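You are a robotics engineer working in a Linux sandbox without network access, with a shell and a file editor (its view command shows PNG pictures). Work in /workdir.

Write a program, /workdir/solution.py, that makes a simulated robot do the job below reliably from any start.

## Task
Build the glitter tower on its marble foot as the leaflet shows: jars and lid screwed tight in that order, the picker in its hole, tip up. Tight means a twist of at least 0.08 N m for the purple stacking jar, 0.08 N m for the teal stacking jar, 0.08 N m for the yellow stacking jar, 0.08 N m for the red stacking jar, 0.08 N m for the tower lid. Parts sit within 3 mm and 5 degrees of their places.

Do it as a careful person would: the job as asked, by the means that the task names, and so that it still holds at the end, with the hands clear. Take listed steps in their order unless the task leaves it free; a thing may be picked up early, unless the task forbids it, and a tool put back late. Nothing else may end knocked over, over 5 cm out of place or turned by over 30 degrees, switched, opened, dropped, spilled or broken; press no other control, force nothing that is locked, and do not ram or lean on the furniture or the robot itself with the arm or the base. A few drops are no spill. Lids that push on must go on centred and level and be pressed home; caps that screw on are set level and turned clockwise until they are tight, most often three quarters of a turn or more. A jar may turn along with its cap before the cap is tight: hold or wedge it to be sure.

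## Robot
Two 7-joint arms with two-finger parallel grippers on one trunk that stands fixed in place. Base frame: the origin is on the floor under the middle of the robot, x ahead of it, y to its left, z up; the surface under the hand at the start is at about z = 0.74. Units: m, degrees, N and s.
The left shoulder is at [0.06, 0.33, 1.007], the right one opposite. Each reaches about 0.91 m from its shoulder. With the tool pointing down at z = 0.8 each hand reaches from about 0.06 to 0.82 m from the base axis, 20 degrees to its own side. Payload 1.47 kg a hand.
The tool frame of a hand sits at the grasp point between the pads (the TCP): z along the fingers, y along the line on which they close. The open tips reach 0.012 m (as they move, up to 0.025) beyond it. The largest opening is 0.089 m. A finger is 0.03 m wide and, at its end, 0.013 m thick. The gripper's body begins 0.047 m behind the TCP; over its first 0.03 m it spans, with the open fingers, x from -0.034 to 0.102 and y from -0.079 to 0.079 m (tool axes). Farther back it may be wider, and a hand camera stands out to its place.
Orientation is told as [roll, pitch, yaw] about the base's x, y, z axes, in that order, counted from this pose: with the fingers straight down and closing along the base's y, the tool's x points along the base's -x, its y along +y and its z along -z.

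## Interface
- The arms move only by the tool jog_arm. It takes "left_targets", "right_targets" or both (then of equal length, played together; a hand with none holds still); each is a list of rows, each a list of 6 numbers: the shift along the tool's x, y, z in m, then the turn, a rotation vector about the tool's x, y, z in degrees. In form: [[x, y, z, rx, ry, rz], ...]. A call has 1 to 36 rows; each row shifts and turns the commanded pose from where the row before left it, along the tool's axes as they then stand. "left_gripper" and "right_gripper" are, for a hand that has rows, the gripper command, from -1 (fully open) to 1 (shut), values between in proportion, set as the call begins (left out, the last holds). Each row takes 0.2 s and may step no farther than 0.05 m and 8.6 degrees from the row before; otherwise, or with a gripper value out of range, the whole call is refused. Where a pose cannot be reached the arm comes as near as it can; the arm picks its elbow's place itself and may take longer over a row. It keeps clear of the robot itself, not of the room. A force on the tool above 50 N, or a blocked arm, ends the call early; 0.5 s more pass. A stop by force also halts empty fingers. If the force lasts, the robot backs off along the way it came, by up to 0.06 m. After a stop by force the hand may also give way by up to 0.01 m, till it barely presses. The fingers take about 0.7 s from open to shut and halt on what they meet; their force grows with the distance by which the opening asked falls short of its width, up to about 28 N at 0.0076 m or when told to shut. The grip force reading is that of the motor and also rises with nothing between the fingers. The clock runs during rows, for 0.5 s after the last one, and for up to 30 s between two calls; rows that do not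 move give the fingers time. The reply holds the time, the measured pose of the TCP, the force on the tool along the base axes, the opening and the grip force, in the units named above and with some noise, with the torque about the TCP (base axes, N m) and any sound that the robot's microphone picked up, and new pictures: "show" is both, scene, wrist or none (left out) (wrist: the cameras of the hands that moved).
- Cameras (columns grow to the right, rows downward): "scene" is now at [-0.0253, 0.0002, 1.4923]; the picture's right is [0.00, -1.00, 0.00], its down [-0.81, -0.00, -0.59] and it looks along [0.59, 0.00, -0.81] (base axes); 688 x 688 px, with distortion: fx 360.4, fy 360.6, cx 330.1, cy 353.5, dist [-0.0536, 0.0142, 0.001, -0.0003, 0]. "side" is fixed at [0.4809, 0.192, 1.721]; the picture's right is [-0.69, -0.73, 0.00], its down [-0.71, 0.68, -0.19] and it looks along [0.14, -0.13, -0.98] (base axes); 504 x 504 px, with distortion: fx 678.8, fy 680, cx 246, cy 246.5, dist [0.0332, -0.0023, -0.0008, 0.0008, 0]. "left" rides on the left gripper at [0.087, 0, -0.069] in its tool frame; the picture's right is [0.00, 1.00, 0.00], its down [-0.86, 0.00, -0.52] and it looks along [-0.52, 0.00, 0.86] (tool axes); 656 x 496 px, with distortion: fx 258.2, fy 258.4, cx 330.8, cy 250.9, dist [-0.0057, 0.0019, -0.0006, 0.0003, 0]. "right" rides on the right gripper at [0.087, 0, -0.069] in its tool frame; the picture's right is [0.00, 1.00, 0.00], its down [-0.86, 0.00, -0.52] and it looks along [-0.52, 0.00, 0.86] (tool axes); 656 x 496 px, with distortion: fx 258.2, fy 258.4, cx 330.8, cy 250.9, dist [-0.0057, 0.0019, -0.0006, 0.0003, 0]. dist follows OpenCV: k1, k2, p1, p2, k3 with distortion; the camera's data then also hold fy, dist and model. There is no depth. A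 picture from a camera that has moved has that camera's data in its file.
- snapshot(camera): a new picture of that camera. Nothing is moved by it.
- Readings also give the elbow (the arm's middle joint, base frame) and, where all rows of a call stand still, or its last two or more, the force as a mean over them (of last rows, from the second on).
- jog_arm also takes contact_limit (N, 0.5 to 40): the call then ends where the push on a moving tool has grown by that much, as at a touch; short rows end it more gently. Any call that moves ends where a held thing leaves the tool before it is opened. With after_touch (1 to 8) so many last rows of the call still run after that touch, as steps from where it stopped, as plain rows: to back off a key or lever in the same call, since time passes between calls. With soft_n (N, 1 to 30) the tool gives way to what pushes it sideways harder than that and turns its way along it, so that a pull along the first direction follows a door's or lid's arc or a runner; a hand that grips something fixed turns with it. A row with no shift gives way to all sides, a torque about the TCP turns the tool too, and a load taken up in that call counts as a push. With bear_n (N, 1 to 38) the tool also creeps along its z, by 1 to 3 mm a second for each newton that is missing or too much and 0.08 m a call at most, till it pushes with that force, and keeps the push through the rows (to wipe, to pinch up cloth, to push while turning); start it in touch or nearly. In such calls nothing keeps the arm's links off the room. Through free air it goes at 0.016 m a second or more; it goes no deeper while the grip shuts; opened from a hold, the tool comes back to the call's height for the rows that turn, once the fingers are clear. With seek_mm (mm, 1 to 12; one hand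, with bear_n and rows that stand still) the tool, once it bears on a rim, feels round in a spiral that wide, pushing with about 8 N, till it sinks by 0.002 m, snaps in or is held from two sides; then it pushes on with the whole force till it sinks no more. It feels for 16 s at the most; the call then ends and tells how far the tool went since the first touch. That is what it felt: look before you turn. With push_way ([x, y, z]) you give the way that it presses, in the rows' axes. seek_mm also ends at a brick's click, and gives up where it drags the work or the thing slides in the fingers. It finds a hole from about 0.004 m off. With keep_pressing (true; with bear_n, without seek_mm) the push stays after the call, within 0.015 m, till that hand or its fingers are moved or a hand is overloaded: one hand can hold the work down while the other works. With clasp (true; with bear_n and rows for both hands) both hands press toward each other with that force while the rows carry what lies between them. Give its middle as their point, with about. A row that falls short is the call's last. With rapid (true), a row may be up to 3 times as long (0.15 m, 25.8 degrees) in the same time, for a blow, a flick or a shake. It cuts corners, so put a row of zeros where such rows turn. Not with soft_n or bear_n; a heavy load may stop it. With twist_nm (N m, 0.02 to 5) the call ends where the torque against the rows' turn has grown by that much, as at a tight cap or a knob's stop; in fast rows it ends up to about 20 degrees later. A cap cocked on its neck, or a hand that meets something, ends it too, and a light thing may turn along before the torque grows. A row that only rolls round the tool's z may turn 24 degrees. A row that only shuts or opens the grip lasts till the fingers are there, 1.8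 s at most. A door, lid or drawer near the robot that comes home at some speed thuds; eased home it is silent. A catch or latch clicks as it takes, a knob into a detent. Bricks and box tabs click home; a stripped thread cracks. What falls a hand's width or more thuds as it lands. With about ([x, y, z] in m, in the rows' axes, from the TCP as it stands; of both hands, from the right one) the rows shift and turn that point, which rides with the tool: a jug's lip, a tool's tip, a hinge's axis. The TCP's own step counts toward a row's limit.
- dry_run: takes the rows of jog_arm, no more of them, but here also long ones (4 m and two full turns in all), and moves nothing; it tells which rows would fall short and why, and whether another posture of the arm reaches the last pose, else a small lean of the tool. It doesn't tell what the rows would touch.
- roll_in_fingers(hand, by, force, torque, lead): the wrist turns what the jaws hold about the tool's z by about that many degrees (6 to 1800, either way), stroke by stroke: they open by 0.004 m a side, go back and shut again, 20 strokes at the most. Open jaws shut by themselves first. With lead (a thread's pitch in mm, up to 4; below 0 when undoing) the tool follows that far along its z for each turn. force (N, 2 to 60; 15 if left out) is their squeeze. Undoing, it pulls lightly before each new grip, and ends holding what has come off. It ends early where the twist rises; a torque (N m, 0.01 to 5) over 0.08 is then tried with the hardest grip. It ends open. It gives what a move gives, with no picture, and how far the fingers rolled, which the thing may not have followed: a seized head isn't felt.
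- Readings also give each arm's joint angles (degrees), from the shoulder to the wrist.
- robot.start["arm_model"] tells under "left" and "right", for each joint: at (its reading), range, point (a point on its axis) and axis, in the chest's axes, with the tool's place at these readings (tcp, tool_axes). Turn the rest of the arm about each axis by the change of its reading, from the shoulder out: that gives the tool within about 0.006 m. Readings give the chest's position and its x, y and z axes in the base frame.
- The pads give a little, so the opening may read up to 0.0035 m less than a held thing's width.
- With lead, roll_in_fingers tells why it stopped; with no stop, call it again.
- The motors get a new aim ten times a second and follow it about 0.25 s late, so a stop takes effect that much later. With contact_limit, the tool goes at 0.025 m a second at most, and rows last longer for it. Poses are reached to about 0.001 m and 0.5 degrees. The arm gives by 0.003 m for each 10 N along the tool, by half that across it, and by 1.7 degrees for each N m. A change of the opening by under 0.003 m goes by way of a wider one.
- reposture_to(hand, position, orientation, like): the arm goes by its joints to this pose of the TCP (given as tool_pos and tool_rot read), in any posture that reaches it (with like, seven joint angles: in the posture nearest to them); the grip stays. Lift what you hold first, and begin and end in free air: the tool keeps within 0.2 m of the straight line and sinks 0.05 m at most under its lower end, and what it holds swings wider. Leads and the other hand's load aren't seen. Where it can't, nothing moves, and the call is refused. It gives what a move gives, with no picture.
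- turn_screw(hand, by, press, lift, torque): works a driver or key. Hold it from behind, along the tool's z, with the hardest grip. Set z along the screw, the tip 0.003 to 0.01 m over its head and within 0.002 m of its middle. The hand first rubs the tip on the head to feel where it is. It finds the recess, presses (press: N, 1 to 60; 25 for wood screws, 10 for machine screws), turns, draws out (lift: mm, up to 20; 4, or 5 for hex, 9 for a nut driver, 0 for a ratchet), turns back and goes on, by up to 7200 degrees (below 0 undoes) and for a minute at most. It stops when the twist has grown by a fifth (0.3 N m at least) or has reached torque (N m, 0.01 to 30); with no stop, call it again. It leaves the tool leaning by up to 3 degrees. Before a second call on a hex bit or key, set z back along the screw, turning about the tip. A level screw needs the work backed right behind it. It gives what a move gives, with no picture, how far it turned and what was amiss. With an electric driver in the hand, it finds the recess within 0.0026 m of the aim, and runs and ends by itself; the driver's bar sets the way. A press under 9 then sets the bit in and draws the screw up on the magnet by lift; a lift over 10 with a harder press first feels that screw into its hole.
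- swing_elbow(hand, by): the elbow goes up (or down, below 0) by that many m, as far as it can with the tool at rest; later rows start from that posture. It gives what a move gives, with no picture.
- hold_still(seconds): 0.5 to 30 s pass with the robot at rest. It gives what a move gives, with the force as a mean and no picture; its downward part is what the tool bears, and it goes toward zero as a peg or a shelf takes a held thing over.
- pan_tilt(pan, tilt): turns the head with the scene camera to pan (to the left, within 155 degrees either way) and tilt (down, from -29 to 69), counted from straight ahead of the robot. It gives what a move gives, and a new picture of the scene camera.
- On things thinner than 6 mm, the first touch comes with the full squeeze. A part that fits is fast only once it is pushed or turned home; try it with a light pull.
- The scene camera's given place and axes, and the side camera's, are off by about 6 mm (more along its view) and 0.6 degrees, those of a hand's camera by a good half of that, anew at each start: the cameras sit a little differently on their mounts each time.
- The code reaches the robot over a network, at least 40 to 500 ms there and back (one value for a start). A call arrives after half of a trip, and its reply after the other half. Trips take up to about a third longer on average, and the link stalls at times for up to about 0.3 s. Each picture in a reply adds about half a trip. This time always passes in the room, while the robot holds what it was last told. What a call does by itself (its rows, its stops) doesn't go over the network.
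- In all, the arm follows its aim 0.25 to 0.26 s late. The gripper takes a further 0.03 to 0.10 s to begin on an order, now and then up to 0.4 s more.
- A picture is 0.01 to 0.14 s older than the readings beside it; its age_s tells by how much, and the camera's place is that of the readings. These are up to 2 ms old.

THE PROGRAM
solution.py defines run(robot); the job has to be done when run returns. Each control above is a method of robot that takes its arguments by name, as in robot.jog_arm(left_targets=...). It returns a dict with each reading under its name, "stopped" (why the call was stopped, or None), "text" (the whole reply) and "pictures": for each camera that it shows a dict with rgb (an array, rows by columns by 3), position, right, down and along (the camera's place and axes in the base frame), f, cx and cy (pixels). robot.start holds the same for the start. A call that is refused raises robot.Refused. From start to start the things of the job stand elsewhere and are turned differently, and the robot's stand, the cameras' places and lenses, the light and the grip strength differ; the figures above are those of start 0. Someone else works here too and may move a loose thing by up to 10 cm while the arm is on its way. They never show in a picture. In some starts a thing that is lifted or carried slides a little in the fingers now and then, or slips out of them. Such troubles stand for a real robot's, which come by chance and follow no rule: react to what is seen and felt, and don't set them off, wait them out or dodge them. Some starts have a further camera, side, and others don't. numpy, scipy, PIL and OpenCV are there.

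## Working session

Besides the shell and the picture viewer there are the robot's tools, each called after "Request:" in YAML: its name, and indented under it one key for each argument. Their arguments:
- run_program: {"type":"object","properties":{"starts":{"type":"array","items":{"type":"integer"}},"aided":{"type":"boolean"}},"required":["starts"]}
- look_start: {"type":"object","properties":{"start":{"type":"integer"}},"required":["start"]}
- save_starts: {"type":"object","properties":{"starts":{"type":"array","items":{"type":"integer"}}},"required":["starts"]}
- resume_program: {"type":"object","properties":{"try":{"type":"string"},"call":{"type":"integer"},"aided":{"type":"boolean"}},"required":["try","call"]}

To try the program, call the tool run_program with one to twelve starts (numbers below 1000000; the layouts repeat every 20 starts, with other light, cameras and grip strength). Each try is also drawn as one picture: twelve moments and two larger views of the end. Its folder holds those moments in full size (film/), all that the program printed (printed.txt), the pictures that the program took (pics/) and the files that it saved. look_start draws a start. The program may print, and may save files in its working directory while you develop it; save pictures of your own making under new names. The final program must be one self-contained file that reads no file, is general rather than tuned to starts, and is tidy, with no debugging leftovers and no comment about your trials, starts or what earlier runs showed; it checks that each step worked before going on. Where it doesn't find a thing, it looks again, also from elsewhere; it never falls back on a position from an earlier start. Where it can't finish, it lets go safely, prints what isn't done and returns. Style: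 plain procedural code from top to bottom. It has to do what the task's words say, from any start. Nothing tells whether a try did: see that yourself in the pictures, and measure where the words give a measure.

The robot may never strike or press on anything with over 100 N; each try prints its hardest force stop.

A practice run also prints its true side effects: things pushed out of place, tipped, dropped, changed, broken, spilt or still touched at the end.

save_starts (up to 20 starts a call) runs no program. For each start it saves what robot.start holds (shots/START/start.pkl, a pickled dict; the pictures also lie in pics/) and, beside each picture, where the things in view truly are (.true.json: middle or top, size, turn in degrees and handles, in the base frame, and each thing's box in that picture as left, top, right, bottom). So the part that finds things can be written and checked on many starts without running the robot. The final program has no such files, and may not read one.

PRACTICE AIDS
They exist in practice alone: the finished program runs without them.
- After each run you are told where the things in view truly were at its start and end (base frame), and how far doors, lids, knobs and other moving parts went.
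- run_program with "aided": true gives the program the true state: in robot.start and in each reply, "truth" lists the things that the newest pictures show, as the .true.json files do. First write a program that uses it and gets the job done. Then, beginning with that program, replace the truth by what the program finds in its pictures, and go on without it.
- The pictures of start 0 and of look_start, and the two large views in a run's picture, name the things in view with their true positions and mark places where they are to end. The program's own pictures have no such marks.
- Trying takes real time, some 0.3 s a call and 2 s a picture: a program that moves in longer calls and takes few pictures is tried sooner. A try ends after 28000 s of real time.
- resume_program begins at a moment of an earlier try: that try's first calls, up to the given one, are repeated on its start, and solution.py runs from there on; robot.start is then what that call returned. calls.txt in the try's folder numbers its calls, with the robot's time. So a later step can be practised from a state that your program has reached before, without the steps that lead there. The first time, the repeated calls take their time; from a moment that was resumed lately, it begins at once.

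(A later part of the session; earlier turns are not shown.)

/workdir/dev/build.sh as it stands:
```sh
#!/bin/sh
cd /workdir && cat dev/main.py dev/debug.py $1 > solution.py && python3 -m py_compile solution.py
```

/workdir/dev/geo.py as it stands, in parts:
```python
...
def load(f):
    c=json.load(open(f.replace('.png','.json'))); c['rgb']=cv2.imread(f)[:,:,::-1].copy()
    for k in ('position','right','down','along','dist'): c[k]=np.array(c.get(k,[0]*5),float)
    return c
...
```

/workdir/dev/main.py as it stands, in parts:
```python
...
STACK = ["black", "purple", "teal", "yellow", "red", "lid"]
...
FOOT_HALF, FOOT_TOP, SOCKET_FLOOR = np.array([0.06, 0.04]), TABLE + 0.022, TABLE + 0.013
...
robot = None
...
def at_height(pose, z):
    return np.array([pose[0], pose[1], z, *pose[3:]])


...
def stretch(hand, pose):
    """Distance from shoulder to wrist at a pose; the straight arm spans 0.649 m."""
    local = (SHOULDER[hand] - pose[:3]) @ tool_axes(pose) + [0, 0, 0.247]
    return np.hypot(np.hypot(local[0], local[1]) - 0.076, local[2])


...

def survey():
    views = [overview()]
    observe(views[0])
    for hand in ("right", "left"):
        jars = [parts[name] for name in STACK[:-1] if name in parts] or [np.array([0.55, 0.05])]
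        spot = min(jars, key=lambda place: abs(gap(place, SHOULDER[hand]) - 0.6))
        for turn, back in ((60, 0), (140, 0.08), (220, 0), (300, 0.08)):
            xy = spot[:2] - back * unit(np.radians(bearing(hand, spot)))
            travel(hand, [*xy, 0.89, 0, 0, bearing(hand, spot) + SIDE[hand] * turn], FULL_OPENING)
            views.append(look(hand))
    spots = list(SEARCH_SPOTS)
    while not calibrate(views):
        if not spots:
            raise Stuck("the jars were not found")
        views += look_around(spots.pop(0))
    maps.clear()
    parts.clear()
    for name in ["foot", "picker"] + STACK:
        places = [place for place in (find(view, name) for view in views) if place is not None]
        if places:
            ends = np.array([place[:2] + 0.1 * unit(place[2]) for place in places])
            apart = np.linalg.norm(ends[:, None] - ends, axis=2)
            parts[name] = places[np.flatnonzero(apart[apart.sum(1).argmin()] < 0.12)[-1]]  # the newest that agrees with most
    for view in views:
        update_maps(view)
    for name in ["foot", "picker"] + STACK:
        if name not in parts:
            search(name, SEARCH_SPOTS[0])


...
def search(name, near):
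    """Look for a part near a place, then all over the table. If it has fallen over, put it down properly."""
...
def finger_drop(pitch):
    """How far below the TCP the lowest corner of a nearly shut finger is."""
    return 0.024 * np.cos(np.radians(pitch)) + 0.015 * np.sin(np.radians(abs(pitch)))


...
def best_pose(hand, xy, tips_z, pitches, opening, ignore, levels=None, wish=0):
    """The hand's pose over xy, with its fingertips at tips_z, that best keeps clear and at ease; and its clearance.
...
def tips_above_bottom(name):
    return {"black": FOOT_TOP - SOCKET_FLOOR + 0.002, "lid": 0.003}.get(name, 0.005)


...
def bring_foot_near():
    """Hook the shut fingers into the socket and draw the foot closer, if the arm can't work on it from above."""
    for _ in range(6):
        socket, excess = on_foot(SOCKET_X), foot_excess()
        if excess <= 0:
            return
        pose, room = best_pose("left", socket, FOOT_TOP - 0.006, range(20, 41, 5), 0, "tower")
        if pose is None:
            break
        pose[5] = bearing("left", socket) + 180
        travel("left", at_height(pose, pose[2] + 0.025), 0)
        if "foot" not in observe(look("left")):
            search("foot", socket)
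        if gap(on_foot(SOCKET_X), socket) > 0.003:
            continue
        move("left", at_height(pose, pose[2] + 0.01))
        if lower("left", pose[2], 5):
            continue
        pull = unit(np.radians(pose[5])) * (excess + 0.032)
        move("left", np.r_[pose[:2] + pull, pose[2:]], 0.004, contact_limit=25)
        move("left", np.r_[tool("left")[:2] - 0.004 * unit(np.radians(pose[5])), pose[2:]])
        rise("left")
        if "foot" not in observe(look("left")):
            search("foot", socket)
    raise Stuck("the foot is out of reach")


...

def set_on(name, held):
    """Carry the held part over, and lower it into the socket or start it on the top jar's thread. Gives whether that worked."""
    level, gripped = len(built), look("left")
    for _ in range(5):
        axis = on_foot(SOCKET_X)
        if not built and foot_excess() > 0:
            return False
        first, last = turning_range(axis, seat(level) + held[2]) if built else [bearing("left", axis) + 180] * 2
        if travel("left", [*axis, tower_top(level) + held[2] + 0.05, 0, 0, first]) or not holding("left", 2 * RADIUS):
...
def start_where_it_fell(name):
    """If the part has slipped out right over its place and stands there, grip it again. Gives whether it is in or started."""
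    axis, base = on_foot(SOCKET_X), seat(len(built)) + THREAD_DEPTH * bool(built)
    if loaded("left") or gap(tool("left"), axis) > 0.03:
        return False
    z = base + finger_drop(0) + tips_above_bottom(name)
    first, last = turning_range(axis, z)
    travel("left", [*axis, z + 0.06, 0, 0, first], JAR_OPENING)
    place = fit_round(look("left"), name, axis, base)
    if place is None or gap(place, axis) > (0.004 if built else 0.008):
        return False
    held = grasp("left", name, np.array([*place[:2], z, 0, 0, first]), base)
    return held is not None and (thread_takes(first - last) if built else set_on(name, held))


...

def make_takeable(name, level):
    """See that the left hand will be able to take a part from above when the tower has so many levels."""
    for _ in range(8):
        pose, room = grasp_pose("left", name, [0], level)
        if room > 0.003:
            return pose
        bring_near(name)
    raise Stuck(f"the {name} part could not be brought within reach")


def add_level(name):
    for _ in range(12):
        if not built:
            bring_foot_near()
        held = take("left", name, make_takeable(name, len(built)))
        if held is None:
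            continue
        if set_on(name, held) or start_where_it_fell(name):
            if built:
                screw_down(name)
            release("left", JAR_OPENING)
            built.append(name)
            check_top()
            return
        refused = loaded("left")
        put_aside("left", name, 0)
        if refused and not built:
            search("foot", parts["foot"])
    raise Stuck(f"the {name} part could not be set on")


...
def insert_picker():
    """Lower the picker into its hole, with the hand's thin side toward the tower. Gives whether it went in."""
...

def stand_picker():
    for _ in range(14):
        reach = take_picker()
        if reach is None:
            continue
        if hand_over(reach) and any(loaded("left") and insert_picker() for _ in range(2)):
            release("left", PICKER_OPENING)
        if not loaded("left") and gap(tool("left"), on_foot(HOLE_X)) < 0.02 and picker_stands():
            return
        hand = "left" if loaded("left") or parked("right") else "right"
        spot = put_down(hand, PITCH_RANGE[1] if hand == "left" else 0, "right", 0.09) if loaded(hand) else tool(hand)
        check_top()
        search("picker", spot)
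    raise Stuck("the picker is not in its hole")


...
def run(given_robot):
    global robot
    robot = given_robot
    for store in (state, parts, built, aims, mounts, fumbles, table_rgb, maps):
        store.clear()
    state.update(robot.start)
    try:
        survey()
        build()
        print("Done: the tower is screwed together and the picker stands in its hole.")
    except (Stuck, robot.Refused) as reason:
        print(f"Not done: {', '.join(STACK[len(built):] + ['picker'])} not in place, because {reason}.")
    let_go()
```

```bash
cd /workdir; python3 - <<'E'
import re,ast
src=open('dev/main.py').read(); t=ast.parse(src)
names=[n.name for n in t.body if isinstance(n,(ast.FunctionDef,ast.ClassDef))]
for n in t.body:
    if isinstance(n,ast.Assign):
        for x in ast.walk(n.targets[0]):
            if isinstance(x,ast.Name): names.append(x.id)
for n in names:
    if len(re.findall(r'\b'+n+r'\b',src))<2: print('unused',n)
for f in t.body:
    if isinstance(f,ast.FunctionDef):
        st={x.id for x in ast.walk(f) if isinstance(x,ast.Name) and isinstance(x.ctx,ast.Store)}|{a.arg for a in f.args.args}
        ld={x.id for x in ast.walk(f) if isinstance(x,ast.Name) and isinstance(x.ctx,ast.Load)}
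        if st-ld-{'_'}: print(f.name,st-ld-{'_'})
print(max(len(l) for l in src.split('\n')), sum(len(l)>140 for l in src.split('\n')))
E
cat dev/lay2.py | head -50; python3 - <<'E'
import pickle,numpy as np
L=pickle.load(open('/workdir/dev/layouts.pkl','rb'))
print(type(L), list(L[0].keys())); print(L[0]['marble foot']); 
for k in L[0]: print(k,L[0][k])
E
```

```text
unused run
bring_foot_near {'room'}
set_on {'name'}
149 6
import json,glob,pickle,numpy as np,cv2
L=[]
for s in range(20):
    T={}
    for f in sorted(glob.glob(f'shots/{s}/pics/*.true.json')):
        for t in json.load(open(f))['things']: T[t['name']]=t
    L.append(T)
pickle.dump(L,open('dev/layouts.pkl','wb'))
im=np.full((900,1100,3),255,np.uint8)
P=lambda x,y:(int((0.6-y)*1000),int((1.1-x)*1000))
col={'marble foot':(0,0,0),'gem picker':(0,140,255),'glitter tower leaflet':(255,0,0),'tower lid':(255,0,255)}
for s,T in enumerate(L):
    for n,t in T.items():
        c=t['centre']
        if 'switch' in n or 'rest' in n: continue
        k=col.get(n,(0,160,0) if 'stacking' in n else (170,170,170))
        cv2.circle(im,P(*c[:2]),5,k,-1)
        if n in('marble foot','glitter tower leaflet','gem picker'):
            cv2.putText(im,str(s),P(c[0],c[1]-0.008),0,0.4,k)
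            a=np.radians(t['yaw']+(90 if n=='gem picker' else 0)); h={'marble foot':0.02,'gem picker':0.04}.get(n,0.15)
            cv2.line(im,P(c[0]-h*np.cos(a)*(n=='glitter tower leaflet'),c[1]-h*np.sin(a)*(n=='glitter tower leaflet')),P(c[0]+h*np.cos(a),c[1]+h*np.sin(a)),k)
for r in (680,760,820): cv2.circle(im,P(0.06,0.33),r,(0,0,255))
for r in (720,): cv2.circle(im,P(0.06,-0.33),r,(255,160,0))
cv2.imwrite('v/lay.png',im)
print(sorted({n for T in L for n in T}))
for T in L:
    names=[n for n in T if 'stacking' in n or n=='tower lid']
    xy=np.array([T[n]['centre'][:2] for n in names]); D=np.linalg.norm(xy[:,None]-xy,axis=2)+np.eye(len(xy))
    print(len(names),'%.3f'%D.min(),end='; ')
<class 'list'> ['marble foot', 'black stacking jar', 'gem picker', 'purple stacking jar', 'teal stacking jar', 'yellow stacking jar', 'red stacking jar', 'tower lid', 'picker rest', 'light switch rocker']
{'name': 'marble foot', 'centre': [0.586, 0.036, 0.751], 'size': [0.12, 0.08, 0.022], 'yaw': 107.0, 'tilt': 0, 'foot_top_z': [0.74, 0.762], 'box': [231, 196, 320, 295]}
marble foot {'name': 'marble foot', 'centre': [0.586, 0.036, 0.751], 'size': [0.12, 0.08, 0.022], 'yaw': 107.0, 'tilt': 0, 'foot_top_z': [0.74, 0.762], 'box': [231, 196, 320, 295]}
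black stacking jar {'name': 'black stacking jar', 'centre': [0.666, -0.049, 0.756], 'size': [0.04, 0.04, 0.032], 'yaw': 24.0, 'tilt': 0, 'foot_top_z': [0.74, 0.772], 'box': [266, 152, 293, 183]}
gem picker {'name': 'gem picker', 'centre': [0.56, -0.111, 0.758], 'size': [0.009, 0.009, 0.115], 'yaw': -147.0, 'tilt': 90, 'foot_top_z': [0.754, 0.763], 'box': [350, 152, 370, 228]}
purple stacking jar {'name': 'purple stacking jar', 'centre': [0.574, 0.21, 0.756], 'size': [0.04, 0.04, 0.032], 'yaw': -135.0, 'tilt': 0, 'foot_top_z': [0.74, 0.772], 'box': [178, 320, 207, 349]}
teal stacking jar {'name': 'teal stacking jar', 'centre': [0.463, -0.042, 0.756], 'size': [0.04, 0.04, 0.032], 'yaw': -117.0, 'tilt': 0, 'foot_top_z': [0.74, 0.772], 'box': [359, 255, 390, 285]}
yellow stacking jar {'name': 'yellow stacking jar', 'centre': [0.672, 0.194, 0.756], 'size': [0.04, 0.04, 0.032], 'yaw': -79.0, 'tilt': 0, 'foot_top_z': [0.74, 0.772], 'box': [139, 262, 169, 292]}
red stacking jar {'name': 'red stacking jar', 'centre': [0.409, 0.018, 0.756], 'size': [0.04, 0.04, 0.032], 'yaw': -154.0, 'tilt': 0, 'foot_top_z': [0.74, 0.772], 'box': [356, 311, 388, 341]}
tower lid {'name': 'tower lid', 'centre': [0.825, 0.184, 0.747], 'size': [0.04, 0.04, 0.014], 'yaw': 106.0, 'tilt': 0, 'foot_top_z': [0.74, 0.754], 'box': [76, 183, 106, 212]}
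picker rest {'name': 'picker rest', 'centre': [0.555, -0.103, 0.749], 'size': [0.032, 0.072, 0.018], 'yaw': -147.0, 'tilt': 0, 'foot_top_z': [0.74, 0.758], 'box': [342, 171, 375, 224]}
light switch rocker {'name': 'light switch rocker', 'centre': [0.66, -0.519, 1.193], 'handles': [[0.661, -0.519, 1.173]], 'moves': 'turns', 'axis': [-0.71, -0.71, 0.0], 'pivot': [0.661, -0.52, 1.193], 'now': 7.0, 'shut_open': [-7.0, 7.0]}
```

```bash
cd /workdir; python3 dev/lay2.py; echo; python3 - <<'E'
import pickle,numpy as np
L=pickle.load(open('/workdir/dev/layouts.pkl','rb'))
SL,SR=np.array([.06,.33]),np.array([.06,-.33])
for n in ['marble foot','gem picker','tower lid']+[c+' stacking jar' for c in 'black purple teal yellow red'.split()]:
    P=np.array([T[n]['centre'][:2] for T in L if n in T]); dl=np.linalg.norm(P-SL,axis=1); dr=np.linalg.norm(P-SR,axis=1)
    print(n,len(P),'L %.3f..%.3f'%(dl.min(),dl.max()),'R %.3f..%.3f'%(dr.min(),dr.max()),'max of min %.3f'%np.minimum(dl,dr).max())
E
```

```text
['black stacking jar', 'gem picker', 'glitter tower leaflet', 'light switch rocker', 'marble foot', 'picker rest', 'purple stacking jar', 'red stacking jar', 'teal stacking jar', 'tower lid', 'yellow stacking jar']
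6 0.081; 6 0.085; 6 0.075; 6 0.076; 6 0.121; 6 0.076; 6 0.079; 6 0.080; 6 0.086; 6 0.086; 6 0.077; 6 0.074; 6 0.114; 6 0.070; 6 0.088; 6 0.150; 6 0.115; 6 0.097; 6 0.074; 6 0.069; 
marble foot 20 L 0.477..0.687 R 0.571..0.890 max of min 0.687
gem picker 20 L 0.534..0.705 R 0.381..0.632 max of min 0.602
tower lid 20 L 0.478..0.838 R 0.683..1.014 max of min 0.838
black stacking jar 20 L 0.469..0.787 R 0.486..0.915 max of min 0.772
purple stacking jar 20 L 0.476..0.776 R 0.488..0.982 max of min 0.776
teal stacking jar 20 L 0.441..0.736 R 0.353..0.885 max of min 0.711
yellow stacking jar 20 L 0.489..0.802 R 0.483..0.971 max of min 0.802
red stacking jar 20 L 0.451..0.791 R 0.417..0.898 max of min 0.775
```

View /workdir/v/lay.png

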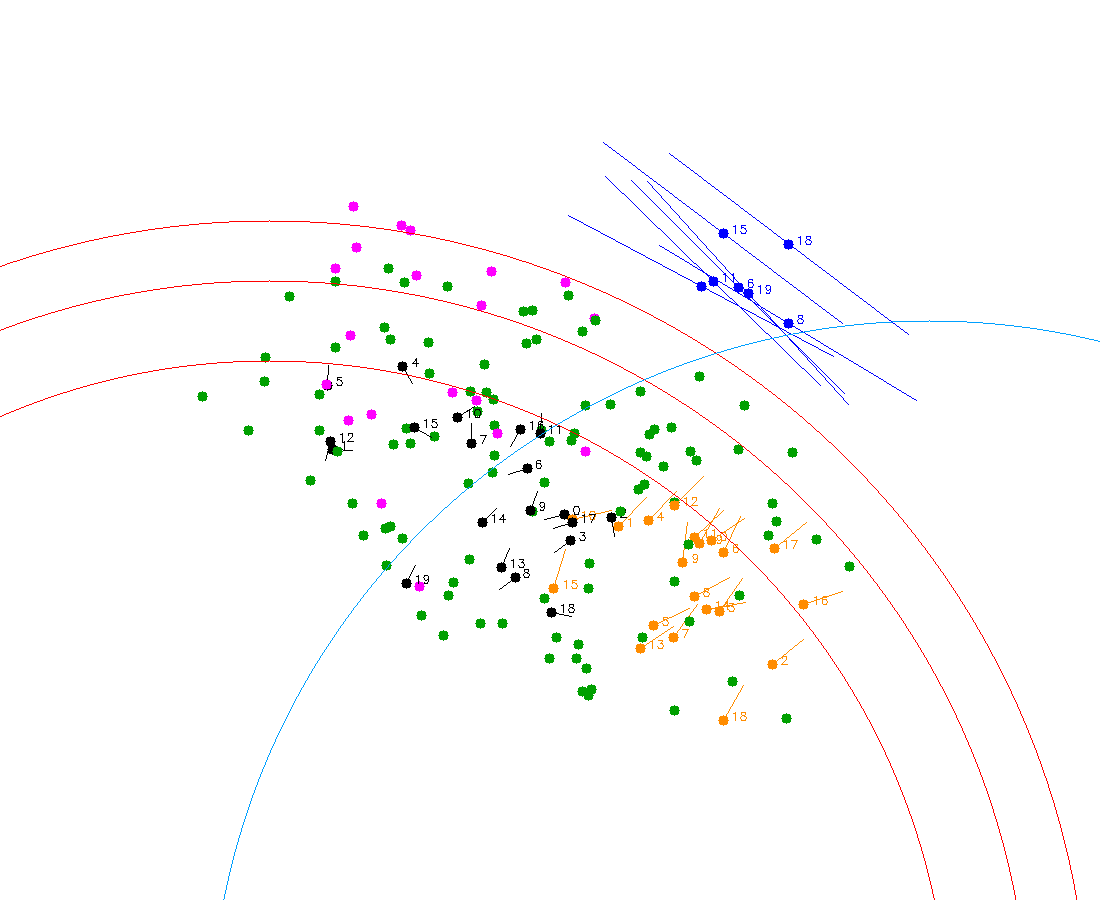

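```bash
cd /workdir; python3 - <<'E'
import sys; sys.path.insert(0,'dev')
import main as m, numpy as np, pickle
for name in ('lid','red','black'):
  out=[]
  for p in (0,20,30,40,45,50,55,60):
    r=0.5
    while True:
        pose=np.array([0.06+r,0.33,m.TABLE+m.tips_above_bottom(name)+m.finger_drop(p),0,p,180.])
        if m.stretch('left',m.at_height(pose,pose[2]+0.045))>0.638: break
        r+=0.001
    out.append('%d:%.3f'%(p,r))
  print(name,out)
L=pickle.load(open('dev/layouts.pkl','rb'))
print(sorted(round(float(np.linalg.norm(np.array(T['tower lid']['centre'][:2])-[.06,.33])),3) for T in L))
print(sorted(round(float(np.linalg.norm(np.array(T['marble foot']['centre'][:2])-[.06,.33])),3) for T in L))
E
cat dev/mover.py | head -40
```

```text
lid ['0:0.712', '20:0.794', '30:0.828', '40:0.853', '45:0.863', '50:0.870', '55:0.874', '60:0.876']
red ['0:0.712', '20:0.794', '30:0.828', '40:0.854', '45:0.863', '50:0.870', '55:0.875', '60:0.876']
black ['0:0.712', '20:0.794', '30:0.828', '40:0.854', '45:0.864', '50:0.871', '55:0.876', '60:0.877']
[0.478, 0.548, 0.625, 0.634, 0.648, 0.658, 0.668, 0.672, 0.673, 0.71, 0.765, 0.775, 0.779, 0.791, 0.798, 0.8, 0.813, 0.822, 0.826, 0.838]
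[0.477, 0.513, 0.524, 0.526, 0.56, 0.583, 0.591, 0.594, 0.6, 0.602, 0.603, 0.624, 0.627, 0.63, 0.63, 0.651, 0.658, 0.66, 0.664, 0.687]
import re,glob,sys,numpy as np
for p in sys.argv[1:]:
  for f in sorted(glob.glob('/workdir/runs/'+p+'/trace.txt')):
    last={}; ctx=''; touched=set(); out=[]
    for l in open(f):
        c=re.search(r'> (add_level|bring_near|bring_foot_near|stand_picker|take|tumble) ?([a-z ]*)',l)
        if c:
            if c.group(1) in('add_level','stand_picker'): ctx=c.group(0)[2:]
        c=re.search(r'> (set_on|put_aside|tumble) (left |right )?([a-z]+)',l)
        if c: touched.add(c.group(3))
        if re.search(r"contact_limit': 25",l): touched.add('foot')
        if '> hand_over' in l: touched.add('picker')
        b=re.search(r'#(\d+) +TRUE (.*?) (\[.*\])',l)
        if b:
            n=b.group(2); x=np.array(eval(b.group(3)))
            if n in last and np.linalg.norm(x[:2]-last[n][:2])>0.02:
                k=[t for t in touched if t in n]
                if not k or 'foot' in n: out.append('%s #%s [%s] %.0fmm%s'%(n[:8],b.group(1),ctx,1000*np.linalg.norm(x[:2]-last[n][:2]),' (touched)' if k else ''))
            last[n]=x
    if out: print(f.split('/')[-2],'; '.join(out))
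```

```bash
cd /workdir; cat > dev/t44.py <<'E'
import re,glob,pickle,numpy as np,sys
L=pickle.load(open('dev/layouts.pkl','rb')); SL=np.array([.06,.33])
full={'foot':'marble foot','lid':'tower lid','picker':'gem picker'}
for f in sorted(glob.glob('runs/0[2-9]*/trace.txt')+glob.glob('runs/01[4-9]*/trace.txt'),key=lambda f:(int(re.search(r'start(\d+)',f).group(1))%20,f)):
    s=int(re.search(r'start(\d+)',f).group(1)); T=L[s%20]; touched=set(); out=[]; t=open(f).read()
    if 'FLIP' in t or 'DROP' in t or '> survey' not in t: continue
    cal=False
    for l in t.split('\n'):
        if '= mounts' in l: cal=True
        c=re.search(r'> (set_on|put_aside|tumble) (left |right )?([a-z]+)',l)
        if c: touched.add(c.group(3))
        if "contact_limit': 25" in l: touched.add('foot')
        if '> hand_over' in l or '> relay' in l: touched.add('picker')
        if '= observe' in l and cal:
            for n,x,y in re.findall(r'([a-z]+)\[([\d.-]+) ([\d.-]+)',l):
                if n in touched: continue
                p=np.array([float(x),float(y)]); q=np.array(T[full.get(n,n+' stacking jar')]['centre'][:2])
                d=np.linalg.norm(p-q)
                if n=='picker': d=abs(d-0.0575)*1.5
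                if d>0.02: out.append('%s %.0fmm r %.3f->%.3f'%(n,1000*d,np.linalg.norm(q-SL),np.linalg.norm(p-SL))); touched.add(n)
    if out: print(s%20,f.split('/')[1],out)
E
python3 dev/t44.py
```

```text
0 029_start40 ['teal 58mm r 0.548->0.520']
0 031_start60 ['foot 29mm r 0.603->0.631']
1 017_start1 ['purple 66mm r 0.744->0.690', 'yellow 128mm r 0.781->0.689']
1 018_start1 ['yellow 142mm r 0.781->0.677']
1 019_start1 ['yellow 145mm r 0.781->0.679', 'purple 103mm r 0.744->0.687']
1 020_start1 ['yellow 142mm r 0.781->0.678', 'purple 109mm r 0.744->0.678', 'picker 26mm r 0.621->0.547']
1 031_start61 ['purple 89mm r 0.744->0.677']
1 033_start1021 ['teal 61mm r 0.671->0.658']
2 018_start2 ['red 206mm r 0.754->0.559']
2 019_start2 ['red 207mm r 0.754->0.558']
2 029_start42 ['purple 69mm r 0.626->0.689']
3 019_start3 ['black 143mm r 0.743->0.681']
3 020_start3 ['black 143mm r 0.743->0.681']
3 024_start3 ['black 73mm r 0.743->0.755']
3 031_start63 ['teal 31mm r 0.441->0.420']
4 015_start4 ['black 192mm r 0.772->0.582', 'teal 206mm r 0.736->0.530']
4 033_start1024 ['black 68mm r 0.772->0.711']
5 020_start5 ['yellow 140mm r 0.802->0.680', 'purple 32mm r 0.574->0.553', 'lid 202mm r 0.798->0.675']
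5 024_start5 ['yellow 55mm r 0.802->0.796']
6 019_start6 ['yellow 109mm r 0.770->0.678', 'black 231mm r 0.722->0.680', 'lid 176mm r 0.765->0.601']
6 020_start6 ['black 230mm r 0.722->0.680', 'yellow 109mm r 0.770->0.678', 'lid 176mm r 0.765->0.601']
6 024_start6 ['teal 99mm r 0.474->0.430']
6 033_start1026 ['yellow 70mm r 0.770->0.824']
7 033_start1027 ['teal 88mm r 0.467->0.390']
8 020_start8 ['teal 74mm r 0.585->0.646', 'red 196mm r 0.716->0.680']
8 023_start8 ['red 194mm r 0.716->0.678']
9 020_start9 ['black 229mm r 0.747->0.679', 'yellow 286mm r 0.792->0.566', 'lid 228mm r 0.791->0.677']
9 023_start9 ['black 229mm r 0.747->0.680', 'yellow 286mm r 0.792->0.566', 'lid 228mm r 0.791->0.677']
10 020_start10 ['purple 265mm r 0.762->0.508']
10 023_start10 ['purple 265mm r 0.762->0.509', 'black 77mm r 0.480->0.435']
10 029_start50 ['purple 55mm r 0.762->0.814', 'picker 20mm r 0.602->0.556']
11 020_start11 ['foot 29mm r 0.664->0.677']
11 024_start11 ['picker 21mm r 0.658->0.587', 'red 85mm r 0.451->0.528']
11 032_start1011 ['purple 92mm r 0.513->0.506']
12 031_start52 ['purple 92mm r 0.775->0.686']
12 032_start1012 ['yellow 50mm r 0.519->0.518']
14 031_start54 ['yellow 89mm r 0.679->0.713']
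15 025_start15 ['lid 71mm r 0.826->0.778']
16 033_start1016 ['black 74mm r 0.612->0.553']
17 025_start17 ['purple 58mm r 0.720->0.699']
18 031_start58 ['black 71mm r 0.741->0.808']
19 031_start59 ['black 74mm r 0.502->0.454']
```

```bash
cd /workdir; cp dev/main.py dev/main_v7.py; python3 - <<'E'
s=open('dev/main.py').read()
def rep(a,b,n=1):
    global s
    assert s.count(a)==n,(a,s.count(a)); s=s.replace(a,b)
rep('''        pose, room = best_pose("left", socket, FOOT_TOP - 0.006, range(20, 41, 5), 0, "tower")''','''        pose, _ = best_pose("left", socket, FOOT_TOP - 0.006, range(20, 41, 5), 0, "tower")''')
rep('def set_on(name, held):','def set_on(held):')
rep('else set_on(name, held))','else set_on(held))')
rep('if set_on(name, held) or','if set_on(held) or')
rep('''    except (Stuck, robot.Refused) as reason:
        print(f"Not done: {', '.join(STACK[len(built):] + ['picker'])} not in place, because {reason}.")
''','''    except Exception as reason:  # whatever ends the job early, the hands must still let go
        print(f"Not done: {', '.join(STACK[len(built):] + ['picker'])} not in place ({type(reason).__name__}: {reason}).")
''')
rep('''def make_takeable(name, level):
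    """See that the left hand will be able to take a part from above when the tower has so many levels."""
''','''def make_takeable(name, level):
    """See that the left hand will be able to take a part from above when the tower has so many levels; gives the pose."""
''')
rep('''def survey():
''','''def survey():
    """Look at the table with the head and both hands, correct the cameras' mounts and find every part."""
''')
rep('''def add_level(name):
''','''def add_level(name):
    """Put a jar or the lid on top of what is built, tighten it and check it."""
''')
rep('''def stand_picker():
''','''def stand_picker():
    """Take the picker, turn it tip up by way of the other hand and stand it in its hole."""
''')
open('dev/main.py','w').write(s)
E
awk 'length>140{print FILENAME": "FNR": "length}' dev/main.py; sh dev/build.sh && echo ok
```

```text
dev/main.py: 308: 142
dev/main.py: 340: 149
dev/main.py: 425: 143
dev/main.py: 578: 149
dev/main.py: 676: 147
dev/main.py: 1288: 145
ok
```

Request:
run_program:
  starts: [2008,2009,2010,2011,2012,2013,2014,2015,2016,2017,2018,2019]

```text
start 2008: the program ran to its end; ended at 496 s after 300 calls; force stops 0; side effects: none; picture: runs/037_start2008/film.png
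truly, at the start (base frame, m): marble foot middle [0.523, 0.085, 0.751], turned 128.0 degrees; black stacking jar middle [0.657, 0.19, 0.756], turned 51.0 degrees; gem picker middle [0.504, -0.094, 0.758], turned -152.0 degrees; purple stacking jar middle [0.675, 0.106, 0.756], turned -46.0 degrees; teal stacking jar middle [0.419, -0.132, 0.756], turned -177.0 degrees; yellow stacking jar middle [0.706, 0.28, 0.756], turned -146.0 degrees; red stacking jar middle [0.758, 0.172, 0.756], turned -114.0 degrees; tower lid middle [0.649, 0.015, 0.747], turned -124.0 degrees; picker rest middle [0.5, -0.086, 0.749], turned -152.0 degrees; glitter tower leaflet middle [0.777, -0.188, 0.873], turned -121.0 degrees; light switch rocker middle [0.695, -0.554, 1.193], turned to 7.0 degrees (shut -7.0, open 7.0)
truly, at the end (base frame, m): marble foot middle [0.525, 0.085, 0.751], turned 128.0 degrees; black stacking jar middle [0.537, 0.068, 0.769], turned 20.0 degrees; gem picker middle [0.499, 0.118, 0.802], turned 119.0 degrees; purple stacking jar middle [0.537, 0.068, 0.795], turned 97.0 degrees; teal stacking jar middle [0.537, 0.068, 0.821], turned -1.0 degrees; yellow stacking jar middle [0.537, 0.068, 0.848], turned 0.0 degrees; red stacking jar middle [0.537, 0.068, 0.874], turned 69.0 degrees; tower lid middle [0.537, 0.068, 0.891], turned 52.0 degrees
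truly, parts that move: light switch rocker turns from -7 (shut) to 7 (open) degrees: 7 at the start, 7 to 7 on the way, 7 at the end
Done: the tower is screwed together and the picker stands in its hole.
cpu 742 33 built 6

start 2009: the program ran to its end; ended at 663 s after 324 calls; force stops 0; side effects: none; picture: runs/037_start2009/film.png
truly, at the start (base frame, m): marble foot middle [0.59, 0.069, 0.751], turned -20.0 degrees; black stacking jar middle [0.709, -0.04, 0.756], turned -50.0 degrees; gem picker middle [0.538, -0.083, 0.758], turned -96.0 degrees; purple stacking jar middle [0.411, 0.009, 0.756], turned 176.0 degrees; teal stacking jar middle [0.664, 0.165, 0.756], turned -61.0 degrees; yellow stacking jar middle [0.695, -0.144, 0.756], turned -25.0 degrees; red stacking jar middle [0.736, 0.116, 0.756], turned -26.0 degrees; tower lid middle [0.782, 0.006, 0.747], turned 22.0 degrees; picker rest middle [0.528, -0.082, 0.749], turned -96.0 degrees
truly, at the end (base frame, m): marble foot middle [0.591, 0.069, 0.751], turned -20.0 degrees; black stacking jar middle [0.572, 0.075, 0.769], turned -86.0 degrees; gem picker middle [0.631, 0.054, 0.802], turned -20.0 degrees; purple stacking jar middle [0.572, 0.075, 0.795], turned -28.0 degrees; teal stacking jar middle [0.572, 0.075, 0.821], turned 75.0 degrees; yellow stacking jar middle [0.572, 0.075, 0.848], turned 138.0 degrees; red stacking jar middle [0.572, 0.075, 0.874], turned 126.0 degrees; tower lid middle [0.572, 0.075, 0.891], turned 173.0 degrees
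Done: the tower is screwed together and the picker stands in its hole.
cpu 911 41 built 6

start 2010: the program ran to its end; ended at 600 s after 336 calls; force stops 0; side effects: none; picture: runs/037_start2010/film.png
truly, at the start (base frame, m): marble foot middle [0.683, 0.142, 0.751], turned -57.0 degrees; black stacking jar middle [0.505, 0.152, 0.756], turned 120.0 degrees; gem picker middle [0.581, 0.028, 0.758], turned -168.0 degrees; purple stacking jar middle [0.819, 0.264, 0.756], turned -176.0 degrees; teal stacking jar middle [0.761, 0.21, 0.756], turned 67.0 degrees; yellow stacking jar middle [0.704, 0.398, 0.756], turned -49.0 degrees; red stacking jar middle [0.62, 0.29, 0.756], turned 111.0 degrees; tower lid middle [0.716, 0.273, 0.747], turned -138.0 degrees; picker rest middle [0.579, 0.037, 0.749], turned -168.0 degrees; glitter tower leaflet middle [0.853, -0.085, 0.873], turned -132.0 degrees
truly, at the end (base frame, m): marble foot middle [0.685, 0.142, 0.751], turned -58.0 degrees; black stacking jar middle [0.675, 0.158, 0.769], turned 95.0 degrees; gem picker middle [0.707, 0.106, 0.802], turned -57.0 degrees; purple stacking jar middle [0.675, 0.158, 0.795], turned -7.0 degrees; teal stacking jar middle [0.675, 0.158, 0.821], turned -132.0 degrees; yellow stacking jar middle [0.675, 0.158, 0.848], turned 90.0 degrees; red stacking jar middle [0.675, 0.158, 0.874], turned -93.0 degrees; tower lid middle [0.675, 0.158, 0.891], turned 31.0 degrees
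Done: the tower is screwed together and the picker stands in its hole.
cpu 878 41 built 6

start 2011: the program ran to its end; ended at 513 s after 304 calls; force stops 0; side effects: none; picture: runs/037_start2011/film.png
truly, at the start (base frame, m): marble foot middle [0.667, 0.06, 0.751], turned -5.0 degrees; black stacking jar middle [0.541, 0.131, 0.756], turned -50.0 degrees; gem picker middle [0.563, -0.095, 0.758], turned -138.0 degrees; purple stacking jar middle [0.565, 0.237, 0.756], turned -140.0 degrees; teal stacking jar middle [0.432, 0.014, 0.756], turned 136.0 degrees; yellow stacking jar middle [0.616, -0.044, 0.756], turned -31.0 degrees; red stacking jar middle [0.485, 0.179, 0.756], turned -8.0 degrees; tower lid middle [0.68, 0.252, 0.747], turned 87.0 degrees; picker rest middle [0.557, -0.088, 0.749], turned -138.0 degrees; glitter tower leaflet middle [0.819, -0.113, 0.873], turned -134.0 degrees
truly, at the end (base frame, m): marble foot middle [0.661, 0.062, 0.751], turned -7.0 degrees; black stacking jar middle [0.641, 0.064, 0.769], turned -90.0 degrees; gem picker middle [0.703, 0.057, 0.802], turned -6.0 degrees; purple stacking jar middle [0.641, 0.064, 0.795], turned -14.0 degrees; teal stacking jar middle [0.641, 0.064, 0.821], turned -56.0 degrees; yellow stacking jar middle [0.641, 0.064, 0.848], turned -164.0 degrees; red stacking jar middle [0.641, 0.064, 0.874], turned 153.0 degrees; tower lid middle [0.641, 0.064, 0.891], turned -113.0 degrees
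Done: the tower is screwed together and the picker stands in its hole.
cpu 796 33 built 6

start 2012: the program ran to its end; ended at 613 s after 355 calls; force stops 0; side effects: none; picture: runs/037_start2012/film.png
truly, at the start (base frame, m): marble foot middle [0.659, 0.269, 0.751], turned 163.0 degrees; black stacking jar middle [0.708, 0.114, 0.756], turned 130.0 degrees; gem picker middle [0.595, -0.075, 0.758], turned -135.0 degrees; purple stacking jar middle [0.769, 0.018, 0.756], turned -25.0 degrees; teal stacking jar middle [0.579, -0.177, 0.756], turned 86.0 degrees; yellow stacking jar middle [0.562, 0.197, 0.756], turned 62.0 degrees; red stacking jar middle [0.502, 0.055, 0.756], turned 31.0 degrees; tower lid middle [0.87, 0.19, 0.747], turned -30.0 degrees; picker rest middle [0.588, -0.068, 0.749], turned -135.0 degrees
truly, at the end (base frame, m): marble foot middle [0.659, 0.269, 0.751], turned 163.0 degrees; black stacking jar middle [0.679, 0.263, 0.769], turned 109.0 degrees; gem picker middle [0.62, 0.282, 0.802], turned 140.0 degrees; purple stacking jar middle [0.679, 0.263, 0.795], turned 140.0 degrees; teal stacking jar middle [0.679, 0.263, 0.821], turned -78.0 degrees; yellow stacking jar middle [0.679, 0.263, 0.848], turned -113.0 degrees; red stacking jar middle [0.679, 0.263, 0.874], turned -133.0 degrees; tower lid middle [0.679, 0.263, 0.891], turned 124.0 degrees
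Done: the tower is screwed together and the picker stands in its hole.
cpu 900 42 built 6

start 2013: the program ran to its end; ended at 653 s after 339 calls; force stops 0; side effects: none; picture: runs/037_start2013/film.png
truly, at the start (base frame, m): marble foot middle [0.533, 0.099, 0.751], turned -25.0 degrees; black stacking jar middle [0.67, 0.352, 0.756], turned -94.0 degrees; gem picker middle [0.452, -0.04, 0.758], turned -148.0 degrees; purple stacking jar middle [0.753, 0.264, 0.756], turned 4.0 degrees; teal stacking jar middle [0.659, 0.05, 0.756], turned -153.0 degrees; yellow stacking jar middle [0.696, -0.01, 0.756], turned 101.0 degrees; red stacking jar middle [0.656, 0.207, 0.756], turned -123.0 degrees; tower lid middle [0.894, 0.247, 0.747], turned 84.0 degrees; picker rest middle [0.447, -0.032, 0.749], turned -148.0 degrees
truly, at the end (base frame, m): marble foot middle [0.534, 0.098, 0.751], turned -25.0 degrees; black stacking jar middle [0.517, 0.106, 0.769], turned -158.0 degrees; gem picker middle [0.573, 0.081, 0.802], turned -25.0 degrees; purple stacking jar middle [0.517, 0.106, 0.795], turned 125.0 degrees; teal stacking jar middle [0.517, 0.106, 0.821], turned -5.0 degrees; yellow stacking jar middle [0.517, 0.106, 0.848], turned -91.0 degrees; red stacking jar middle [0.517, 0.106, 0.874], turned 24.0 degrees; tower lid middle [0.517, 0.106, 0.891], turned -121.0 degrees
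Done: the tower is screwed together and the picker stands in its hole.
cpu 908 42 built 6

start 2014: the program ran to its end; ended at 569 s after 312 calls; force stops 0; side effects: none; picture: runs/037_start2014/film.png
truly, at the start (base frame, m): marble foot middle [0.578, 0.118, 0.751], turned -47.0 degrees; black stacking jar middle [0.649, -0.09, 0.756], turned -53.0 degrees; gem picker middle [0.491, -0.106, 0.758], turned -170.0 degrees; purple stacking jar middle [0.709, 0.13, 0.756], turned 20.0 degrees; teal stacking jar middle [0.477, 0.098, 0.756], turned -151.0 degrees; yellow stacking jar middle [0.667, 0.026, 0.756], turned -27.0 degrees; red stacking jar middle [0.773, 0.216, 0.756], turned 123.0 degrees; tower lid middle [0.686, 0.229, 0.747], turned -117.0 degrees; picker rest middle [0.489, -0.097, 0.749], turned -170.0 degrees
truly, at the end (base frame, m): marble foot middle [0.58, 0.118, 0.751], turned -48.0 degrees; black stacking jar middle [0.566, 0.132, 0.769], turned -56.0 degrees; gem picker middle [0.607, 0.086, 0.802], turned -46.0 degrees; purple stacking jar middle [0.566, 0.132, 0.795], turned -166.0 degrees; teal stacking jar middle [0.566, 0.132, 0.821], turned 48.0 degrees; yellow stacking jar middle [0.566, 0.132, 0.848], turned 146.0 degrees; red stacking jar middle [0.566, 0.132, 0.874], turned -77.0 degrees; tower lid middle [0.566, 0.132, 0.891], turned 49.0 degrees
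Done: the tower is screwed together and the picker stands in its hole.
cpu 817 38 built 6

start 2015: the program ran to its end; ended at 576 s after 334 calls; force stops 0; side effects: none; picture: runs/037_start2015/film.png
truly, at the start (base frame, m): marble foot middle [0.673, 0.186, 0.751], turned -120.0 degrees; black stacking jar middle [0.673, -0.072, 0.756], turned -55.0 degrees; gem picker middle [0.512, 0.046, 0.758], turned -107.0 degrees; purple stacking jar middle [0.761, 0.064, 0.756], turned -109.0 degrees; teal stacking jar middle [0.597, 0.248, 0.756], turned 40.0 degrees; yellow stacking jar middle [0.719, 0.335, 0.756], turned -153.0 degrees; red stacking jar middle [0.505, -0.139, 0.756], turned 99.0 degrees; tower lid middle [0.875, 0.198, 0.747], turned -92.0 degrees; picker rest middle [0.503, 0.049, 0.749], turned -107.0 degrees; glitter tower leaflet middle [0.867, -0.123, 0.873], turned -127.0 degrees
truly, at the end (base frame, m): marble foot middle [0.675, 0.186, 0.751], turned -121.0 degrees; black stacking jar middle [0.685, 0.203, 0.769], turned -99.0 degrees; gem picker middle [0.653, 0.15, 0.802], turned -120.0 degrees; purple stacking jar middle [0.685, 0.203, 0.795], turned 14.0 degrees; teal stacking jar middle [0.685, 0.203, 0.821], turned 160.0 degrees; yellow stacking jar middle [0.685, 0.203, 0.848], turned -33.0 degrees; red stacking jar middle [0.685, 0.203, 0.874], turned -84.0 degrees; tower lid middle [0.685, 0.203, 0.891], turned 62.0 degrees
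truly, parts that move: light switch rocker turns from -7 (shut) to 7 (open) degrees: 7 at the start, 7 to 7 on the way, 7 at the end
Done: the tower is screwed together and the picker stands in its hole.
cpu 883 41 built 6

start 2016: the program ran to its end; ended at 606 s after 362 calls; force stops 0; side effects: none; picture: runs/037_start2016/film.png
truly, at the start (base frame, m): marble foot middle [0.671, 0.08, 0.751], turned 152.0 degrees; black stacking jar middle [0.519, -0.075, 0.756], turned -87.0 degrees; gem picker middle [0.496, -0.204, 0.758], turned -162.0 degrees; purple stacking jar middle [0.463, 0.043, 0.756], turned -119.0 degrees; teal stacking jar middle [0.382, -0.186, 0.756], turned -34.0 degrees; yellow stacking jar middle [0.78, 0.005, 0.756], turned 51.0 degrees; red stacking jar middle [0.634, -0.064, 0.756], turned -64.0 degrees; tower lid middle [0.829, 0.109, 0.747], turned -142.0 degrees; picker rest middle [0.493, -0.195, 0.749], turned -162.0 degrees; glitter tower leaflet middle [0.878, -0.135, 0.873], turned -138.0 degrees; light switch rocker middle [0.66, -0.59, 1.193], turned to 7.0 degrees (shut -7.0, open 7.0)
truly, at the end (base frame, m): marble foot middle [0.671, 0.08, 0.751], turned 152.0 degrees; black stacking jar middle [0.689, 0.071, 0.769], turned -103.0 degrees; gem picker middle [0.634, 0.1, 0.802], turned 123.0 degrees; purple stacking jar middle [0.689, 0.071, 0.795], turned 36.0 degrees; teal stacking jar middle [0.689, 0.071, 0.821], turned 154.0 degrees; yellow stacking jar middle [0.689, 0.071, 0.848], turned -147.0 degrees; red stacking jar middle [0.689, 0.071, 0.874], turned 114.0 degrees; tower lid middle [0.689, 0.071, 0.891], turned 25.0 degrees
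truly, parts that move: light switch rocker turns from -7 (shut) to 7 (open) degrees: 7 at the start, 7 to 7 on the way, 7 at the end
Done: the tower is screwed together and the picker stands in its hole.
cpu 933 42 built 6

start 2017: the program ran to its end; ended at 593 s after 361 calls; force stops 0; side effects: none; picture: runs/037_start2017/film.png
truly, at the start (base frame, m): marble foot middle [0.578, 0.028, 0.751], turned 110.0 degrees; black stacking jar middle [0.648, -0.193, 0.756], turned -42.0 degrees; gem picker middle [0.552, -0.175, 0.758], turned -141.0 degrees; purple stacking jar middle [0.64, -0.096, 0.756], turned -42.0 degrees; teal stacking jar middle [0.701, 0.107, 0.756], turned -100.0 degrees; yellow stacking jar middle [0.479, -0.089, 0.756], turned 136.0 degrees; red stacking jar middle [0.534, -0.249, 0.756], turned 125.0 degrees; tower lid middle [0.818, 0.035, 0.747], turned -147.0 degrees; picker rest middle [0.546, -0.167, 0.749], turned -141.0 degrees
truly, at the end (base frame, m): marble foot middle [0.579, 0.028, 0.751], turned 110.0 degrees; black stacking jar middle [0.587, 0.008, 0.769], turned -52.0 degrees; gem picker middle [0.565, 0.067, 0.802], turned 109.0 degrees; purple stacking jar middle [0.587, 0.008, 0.795], turned 117.0 degrees; teal stacking jar middle [0.587, 0.008, 0.821], turned 48.0 degrees; yellow stacking jar middle [0.587, 0.008, 0.848], turned 54.0 degrees; red stacking jar middle [0.587, 0.008, 0.874], turned -18.0 degrees; tower lid middle [0.587, 0.008, 0.891], turned 45.0 degrees
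Done: the tower is screwed together and the picker stands in its hole.
cpu 921 47 built 6

start 2018: the program ran to its end; ended at 597 s after 346 calls; force stops 0; side effects: none; picture: runs/037_start2018/film.png
truly, at the start (base frame, m): marble foot middle [0.488, 0.048, 0.751], turned -104.0 degrees; black stacking jar middle [0.561, -0.216, 0.756], turned 43.0 degrees; gem picker middle [0.38, -0.123, 0.758], turned -120.0 degrees; purple stacking jar middle [0.556, -0.088, 0.756], turned 67.0 degrees; teal stacking jar middle [0.617, 0.132, 0.756], turned 117.0 degrees; yellow stacking jar middle [0.611, -0.038, 0.756], turned 168.0 degrees; red stacking jar middle [0.814, 0.152, 0.756], turned -57.0 degrees; tower lid middle [0.597, 0.219, 0.747], turned -158.0 degrees; picker rest middle [0.372, -0.118, 0.749], turned -120.0 degrees
truly, at the end (base frame, m): marble foot middle [0.487, 0.047, 0.751], turned -103.0 degrees; black stacking jar middle [0.493, 0.066, 0.769], turned 99.0 degrees; gem picker middle [0.478, 0.006, 0.802], turned -104.0 degrees; purple stacking jar middle [0.493, 0.066, 0.795], turned -131.0 degrees; teal stacking jar middle [0.493, 0.066, 0.821], turned -83.0 degrees; yellow stacking jar middle [0.493, 0.066, 0.848], turned -30.0 degrees; red stacking jar middle [0.493, 0.066, 0.874], turned 90.0 degrees; tower lid middle [0.493, 0.066, 0.891], turned 0.0 degrees
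Done: the tower is screwed together and the picker stands in its hole.
cpu 921 44 built 6

start 2019: the program ran to its end; ended at 642 s after 310 calls; force stops 0; side effects: none; picture: runs/037_start2019/film.png
truly, at the start (base frame, m): marble foot middle [0.517, 0.194, 0.751], turned -29.0 degrees; black stacking jar middle [0.456, 0.022, 0.756], turned -176.0 degrees; gem picker middle [0.557, -0.099, 0.758], turned -120.0 degrees; purple stacking jar middle [0.79, 0.067, 0.756], turned 94.0 degrees; teal stacking jar middle [0.589, -0.02, 0.756], turned -87.0 degrees; yellow stacking jar middle [0.649, 0.262, 0.756], turned -148.0 degrees; red stacking jar middle [0.618, 0.055, 0.756], turned 148.0 degrees; tower lid middle [0.667, 0.103, 0.747], turned 172.0 degrees; picker rest middle [0.549, -0.094, 0.749], turned -120.0 degrees; glitter tower leaflet middle [0.807, -0.148, 0.873], turned -138.0 degrees
truly, at the end (base frame, m): marble foot middle [0.518, 0.193, 0.751], turned -29.0 degrees; black stacking jar middle [0.501, 0.203, 0.769], turned 89.0 degrees; gem picker middle [0.554, 0.173, 0.802], turned -29.0 degrees; purple stacking jar middle [0.501, 0.203, 0.795], turned 161.0 degrees; teal stacking jar middle [0.501, 0.203, 0.821], turned 3.0 degrees; yellow stacking jar middle [0.501, 0.203, 0.848], turned -86.0 degrees; red stacking jar middle [0.501, 0.203, 0.874], turned -98.0 degrees; tower lid middle [0.501, 0.203, 0.891], turned -91.0 degrees
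Done: the tower is screwed together and the picker stands in its hole.
cpu 896 37 built 6
```

```bash
cd /workdir; python3 dev/summ.py 037 | sed -E 's/bring_near:[a-z]+ put_aside:[a-z]+ ?//g'; ls runs/037_start2008 | grep -v state_; cat runs/037_start2008/printed.txt; python3 - <<'E'
import re,glob
for f in sorted(glob.glob('runs/037*/trace.txt')):
    t=open(f).read()
    out=[]
    for b,res in re.findall(r'> set_on (.*?)< set_on (\w+)',t,re.S):
        if "'contact_limit': 6" in b: out.append((len(re.findall(r"'contact_limit': 6",b)),res))
    pk=[(len(re.findall(r"'contact_limit': 4",b)),res) for b,res in re.findall(r'> insert_picker(.*?)< insert_picker (\w+)',t,re.S)]
    print(f[9:18],out,pk,end='; ')
E
```

```text
037_start2008 pur:8/22N tea:7/20N yel:4/20N red:5/23N lid:7/15N | 
037_start2009 pur:7/20N tea:7/21N yel:7/21N red:6/21N lid:8/15N | 
037_start2010 pur:7/21N tea:8/20N yel:8/21N red:9/20N lid:6/15N | SLID@purple put_aside:purple bring_near:teal 
037_start2011 pur:10/21N tea:8/21N yel:7/21N red:5/19N lid:6/16N | 
037_start2012 pur:10/19N tea:7/20N yel:4/21N red:7/21N lid:8/16N | search:lid 
037_start2013 pur:6/20N tea:6/20N yel:5/20N red:6/20N lid:8/15N | SLID@purple put_aside:purple SLID@red put_aside:red
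037_start2014 pur:4/21N tea:8/21N yel:4/20N red:4/21N lid:7/15N | 
037_start2015 pur:10/21N tea:6/20N yel:9/20N red:4/19N lid:29/15N | 
037_start2016 pur:7/21N tea:8/22N yel:5/20N red:7/20N lid:10/17N | SLIP@purple put_aside:purple search:purple SLID@teal put_aside:teal SOUND( heard: thud) SLIP@teal search:teal
037_start2017 pur:7/20N tea:4/20N yel:4/20N red:5/20N lid:7/15N | search:lid 
037_start2018 pur:7/22N tea:8/20N yel:4/20N red:7/20N lid:8/15N | search:red SLID@black put_aside:black search:foot
037_start2019 pur:5/22N tea:5/20N yel:5/20N red:6/21N lid:99/16N | SLID@purple put_aside:purple
calls.txt
film
film.png
pics
printed.txt
room.png
solution.py
trace.txt
Done: the tower is screwed together and the picker stands in its hole.
cpu 742 33 built 6
start2008 [(1, 'True')] [(1, 'True')]; start2009 [(1, 'True')] [(1, 'True')]; start2010 [(1, 'True')] [(1, 'True')]; start2011 [(1, 'True')] [(1, 'True')]; start2012 [(1, 'True')] [(0, 'False'), (1, 'True')]; start2013 [(1, 'True')] [(1, 'True')]; start2014 [(1, 'True')] [(1, 'True')]; start2015 [(1, 'True')] [(3, 'True')]; start2016 [(1, 'True')] [(1, 'True')]; start2017 [(1, 'True')] [(1, 'True')]; start2018 [(1, 'True')] [(1, 'True')]; start2019 [(1, 'True')] [(1, 'True')]; 
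```

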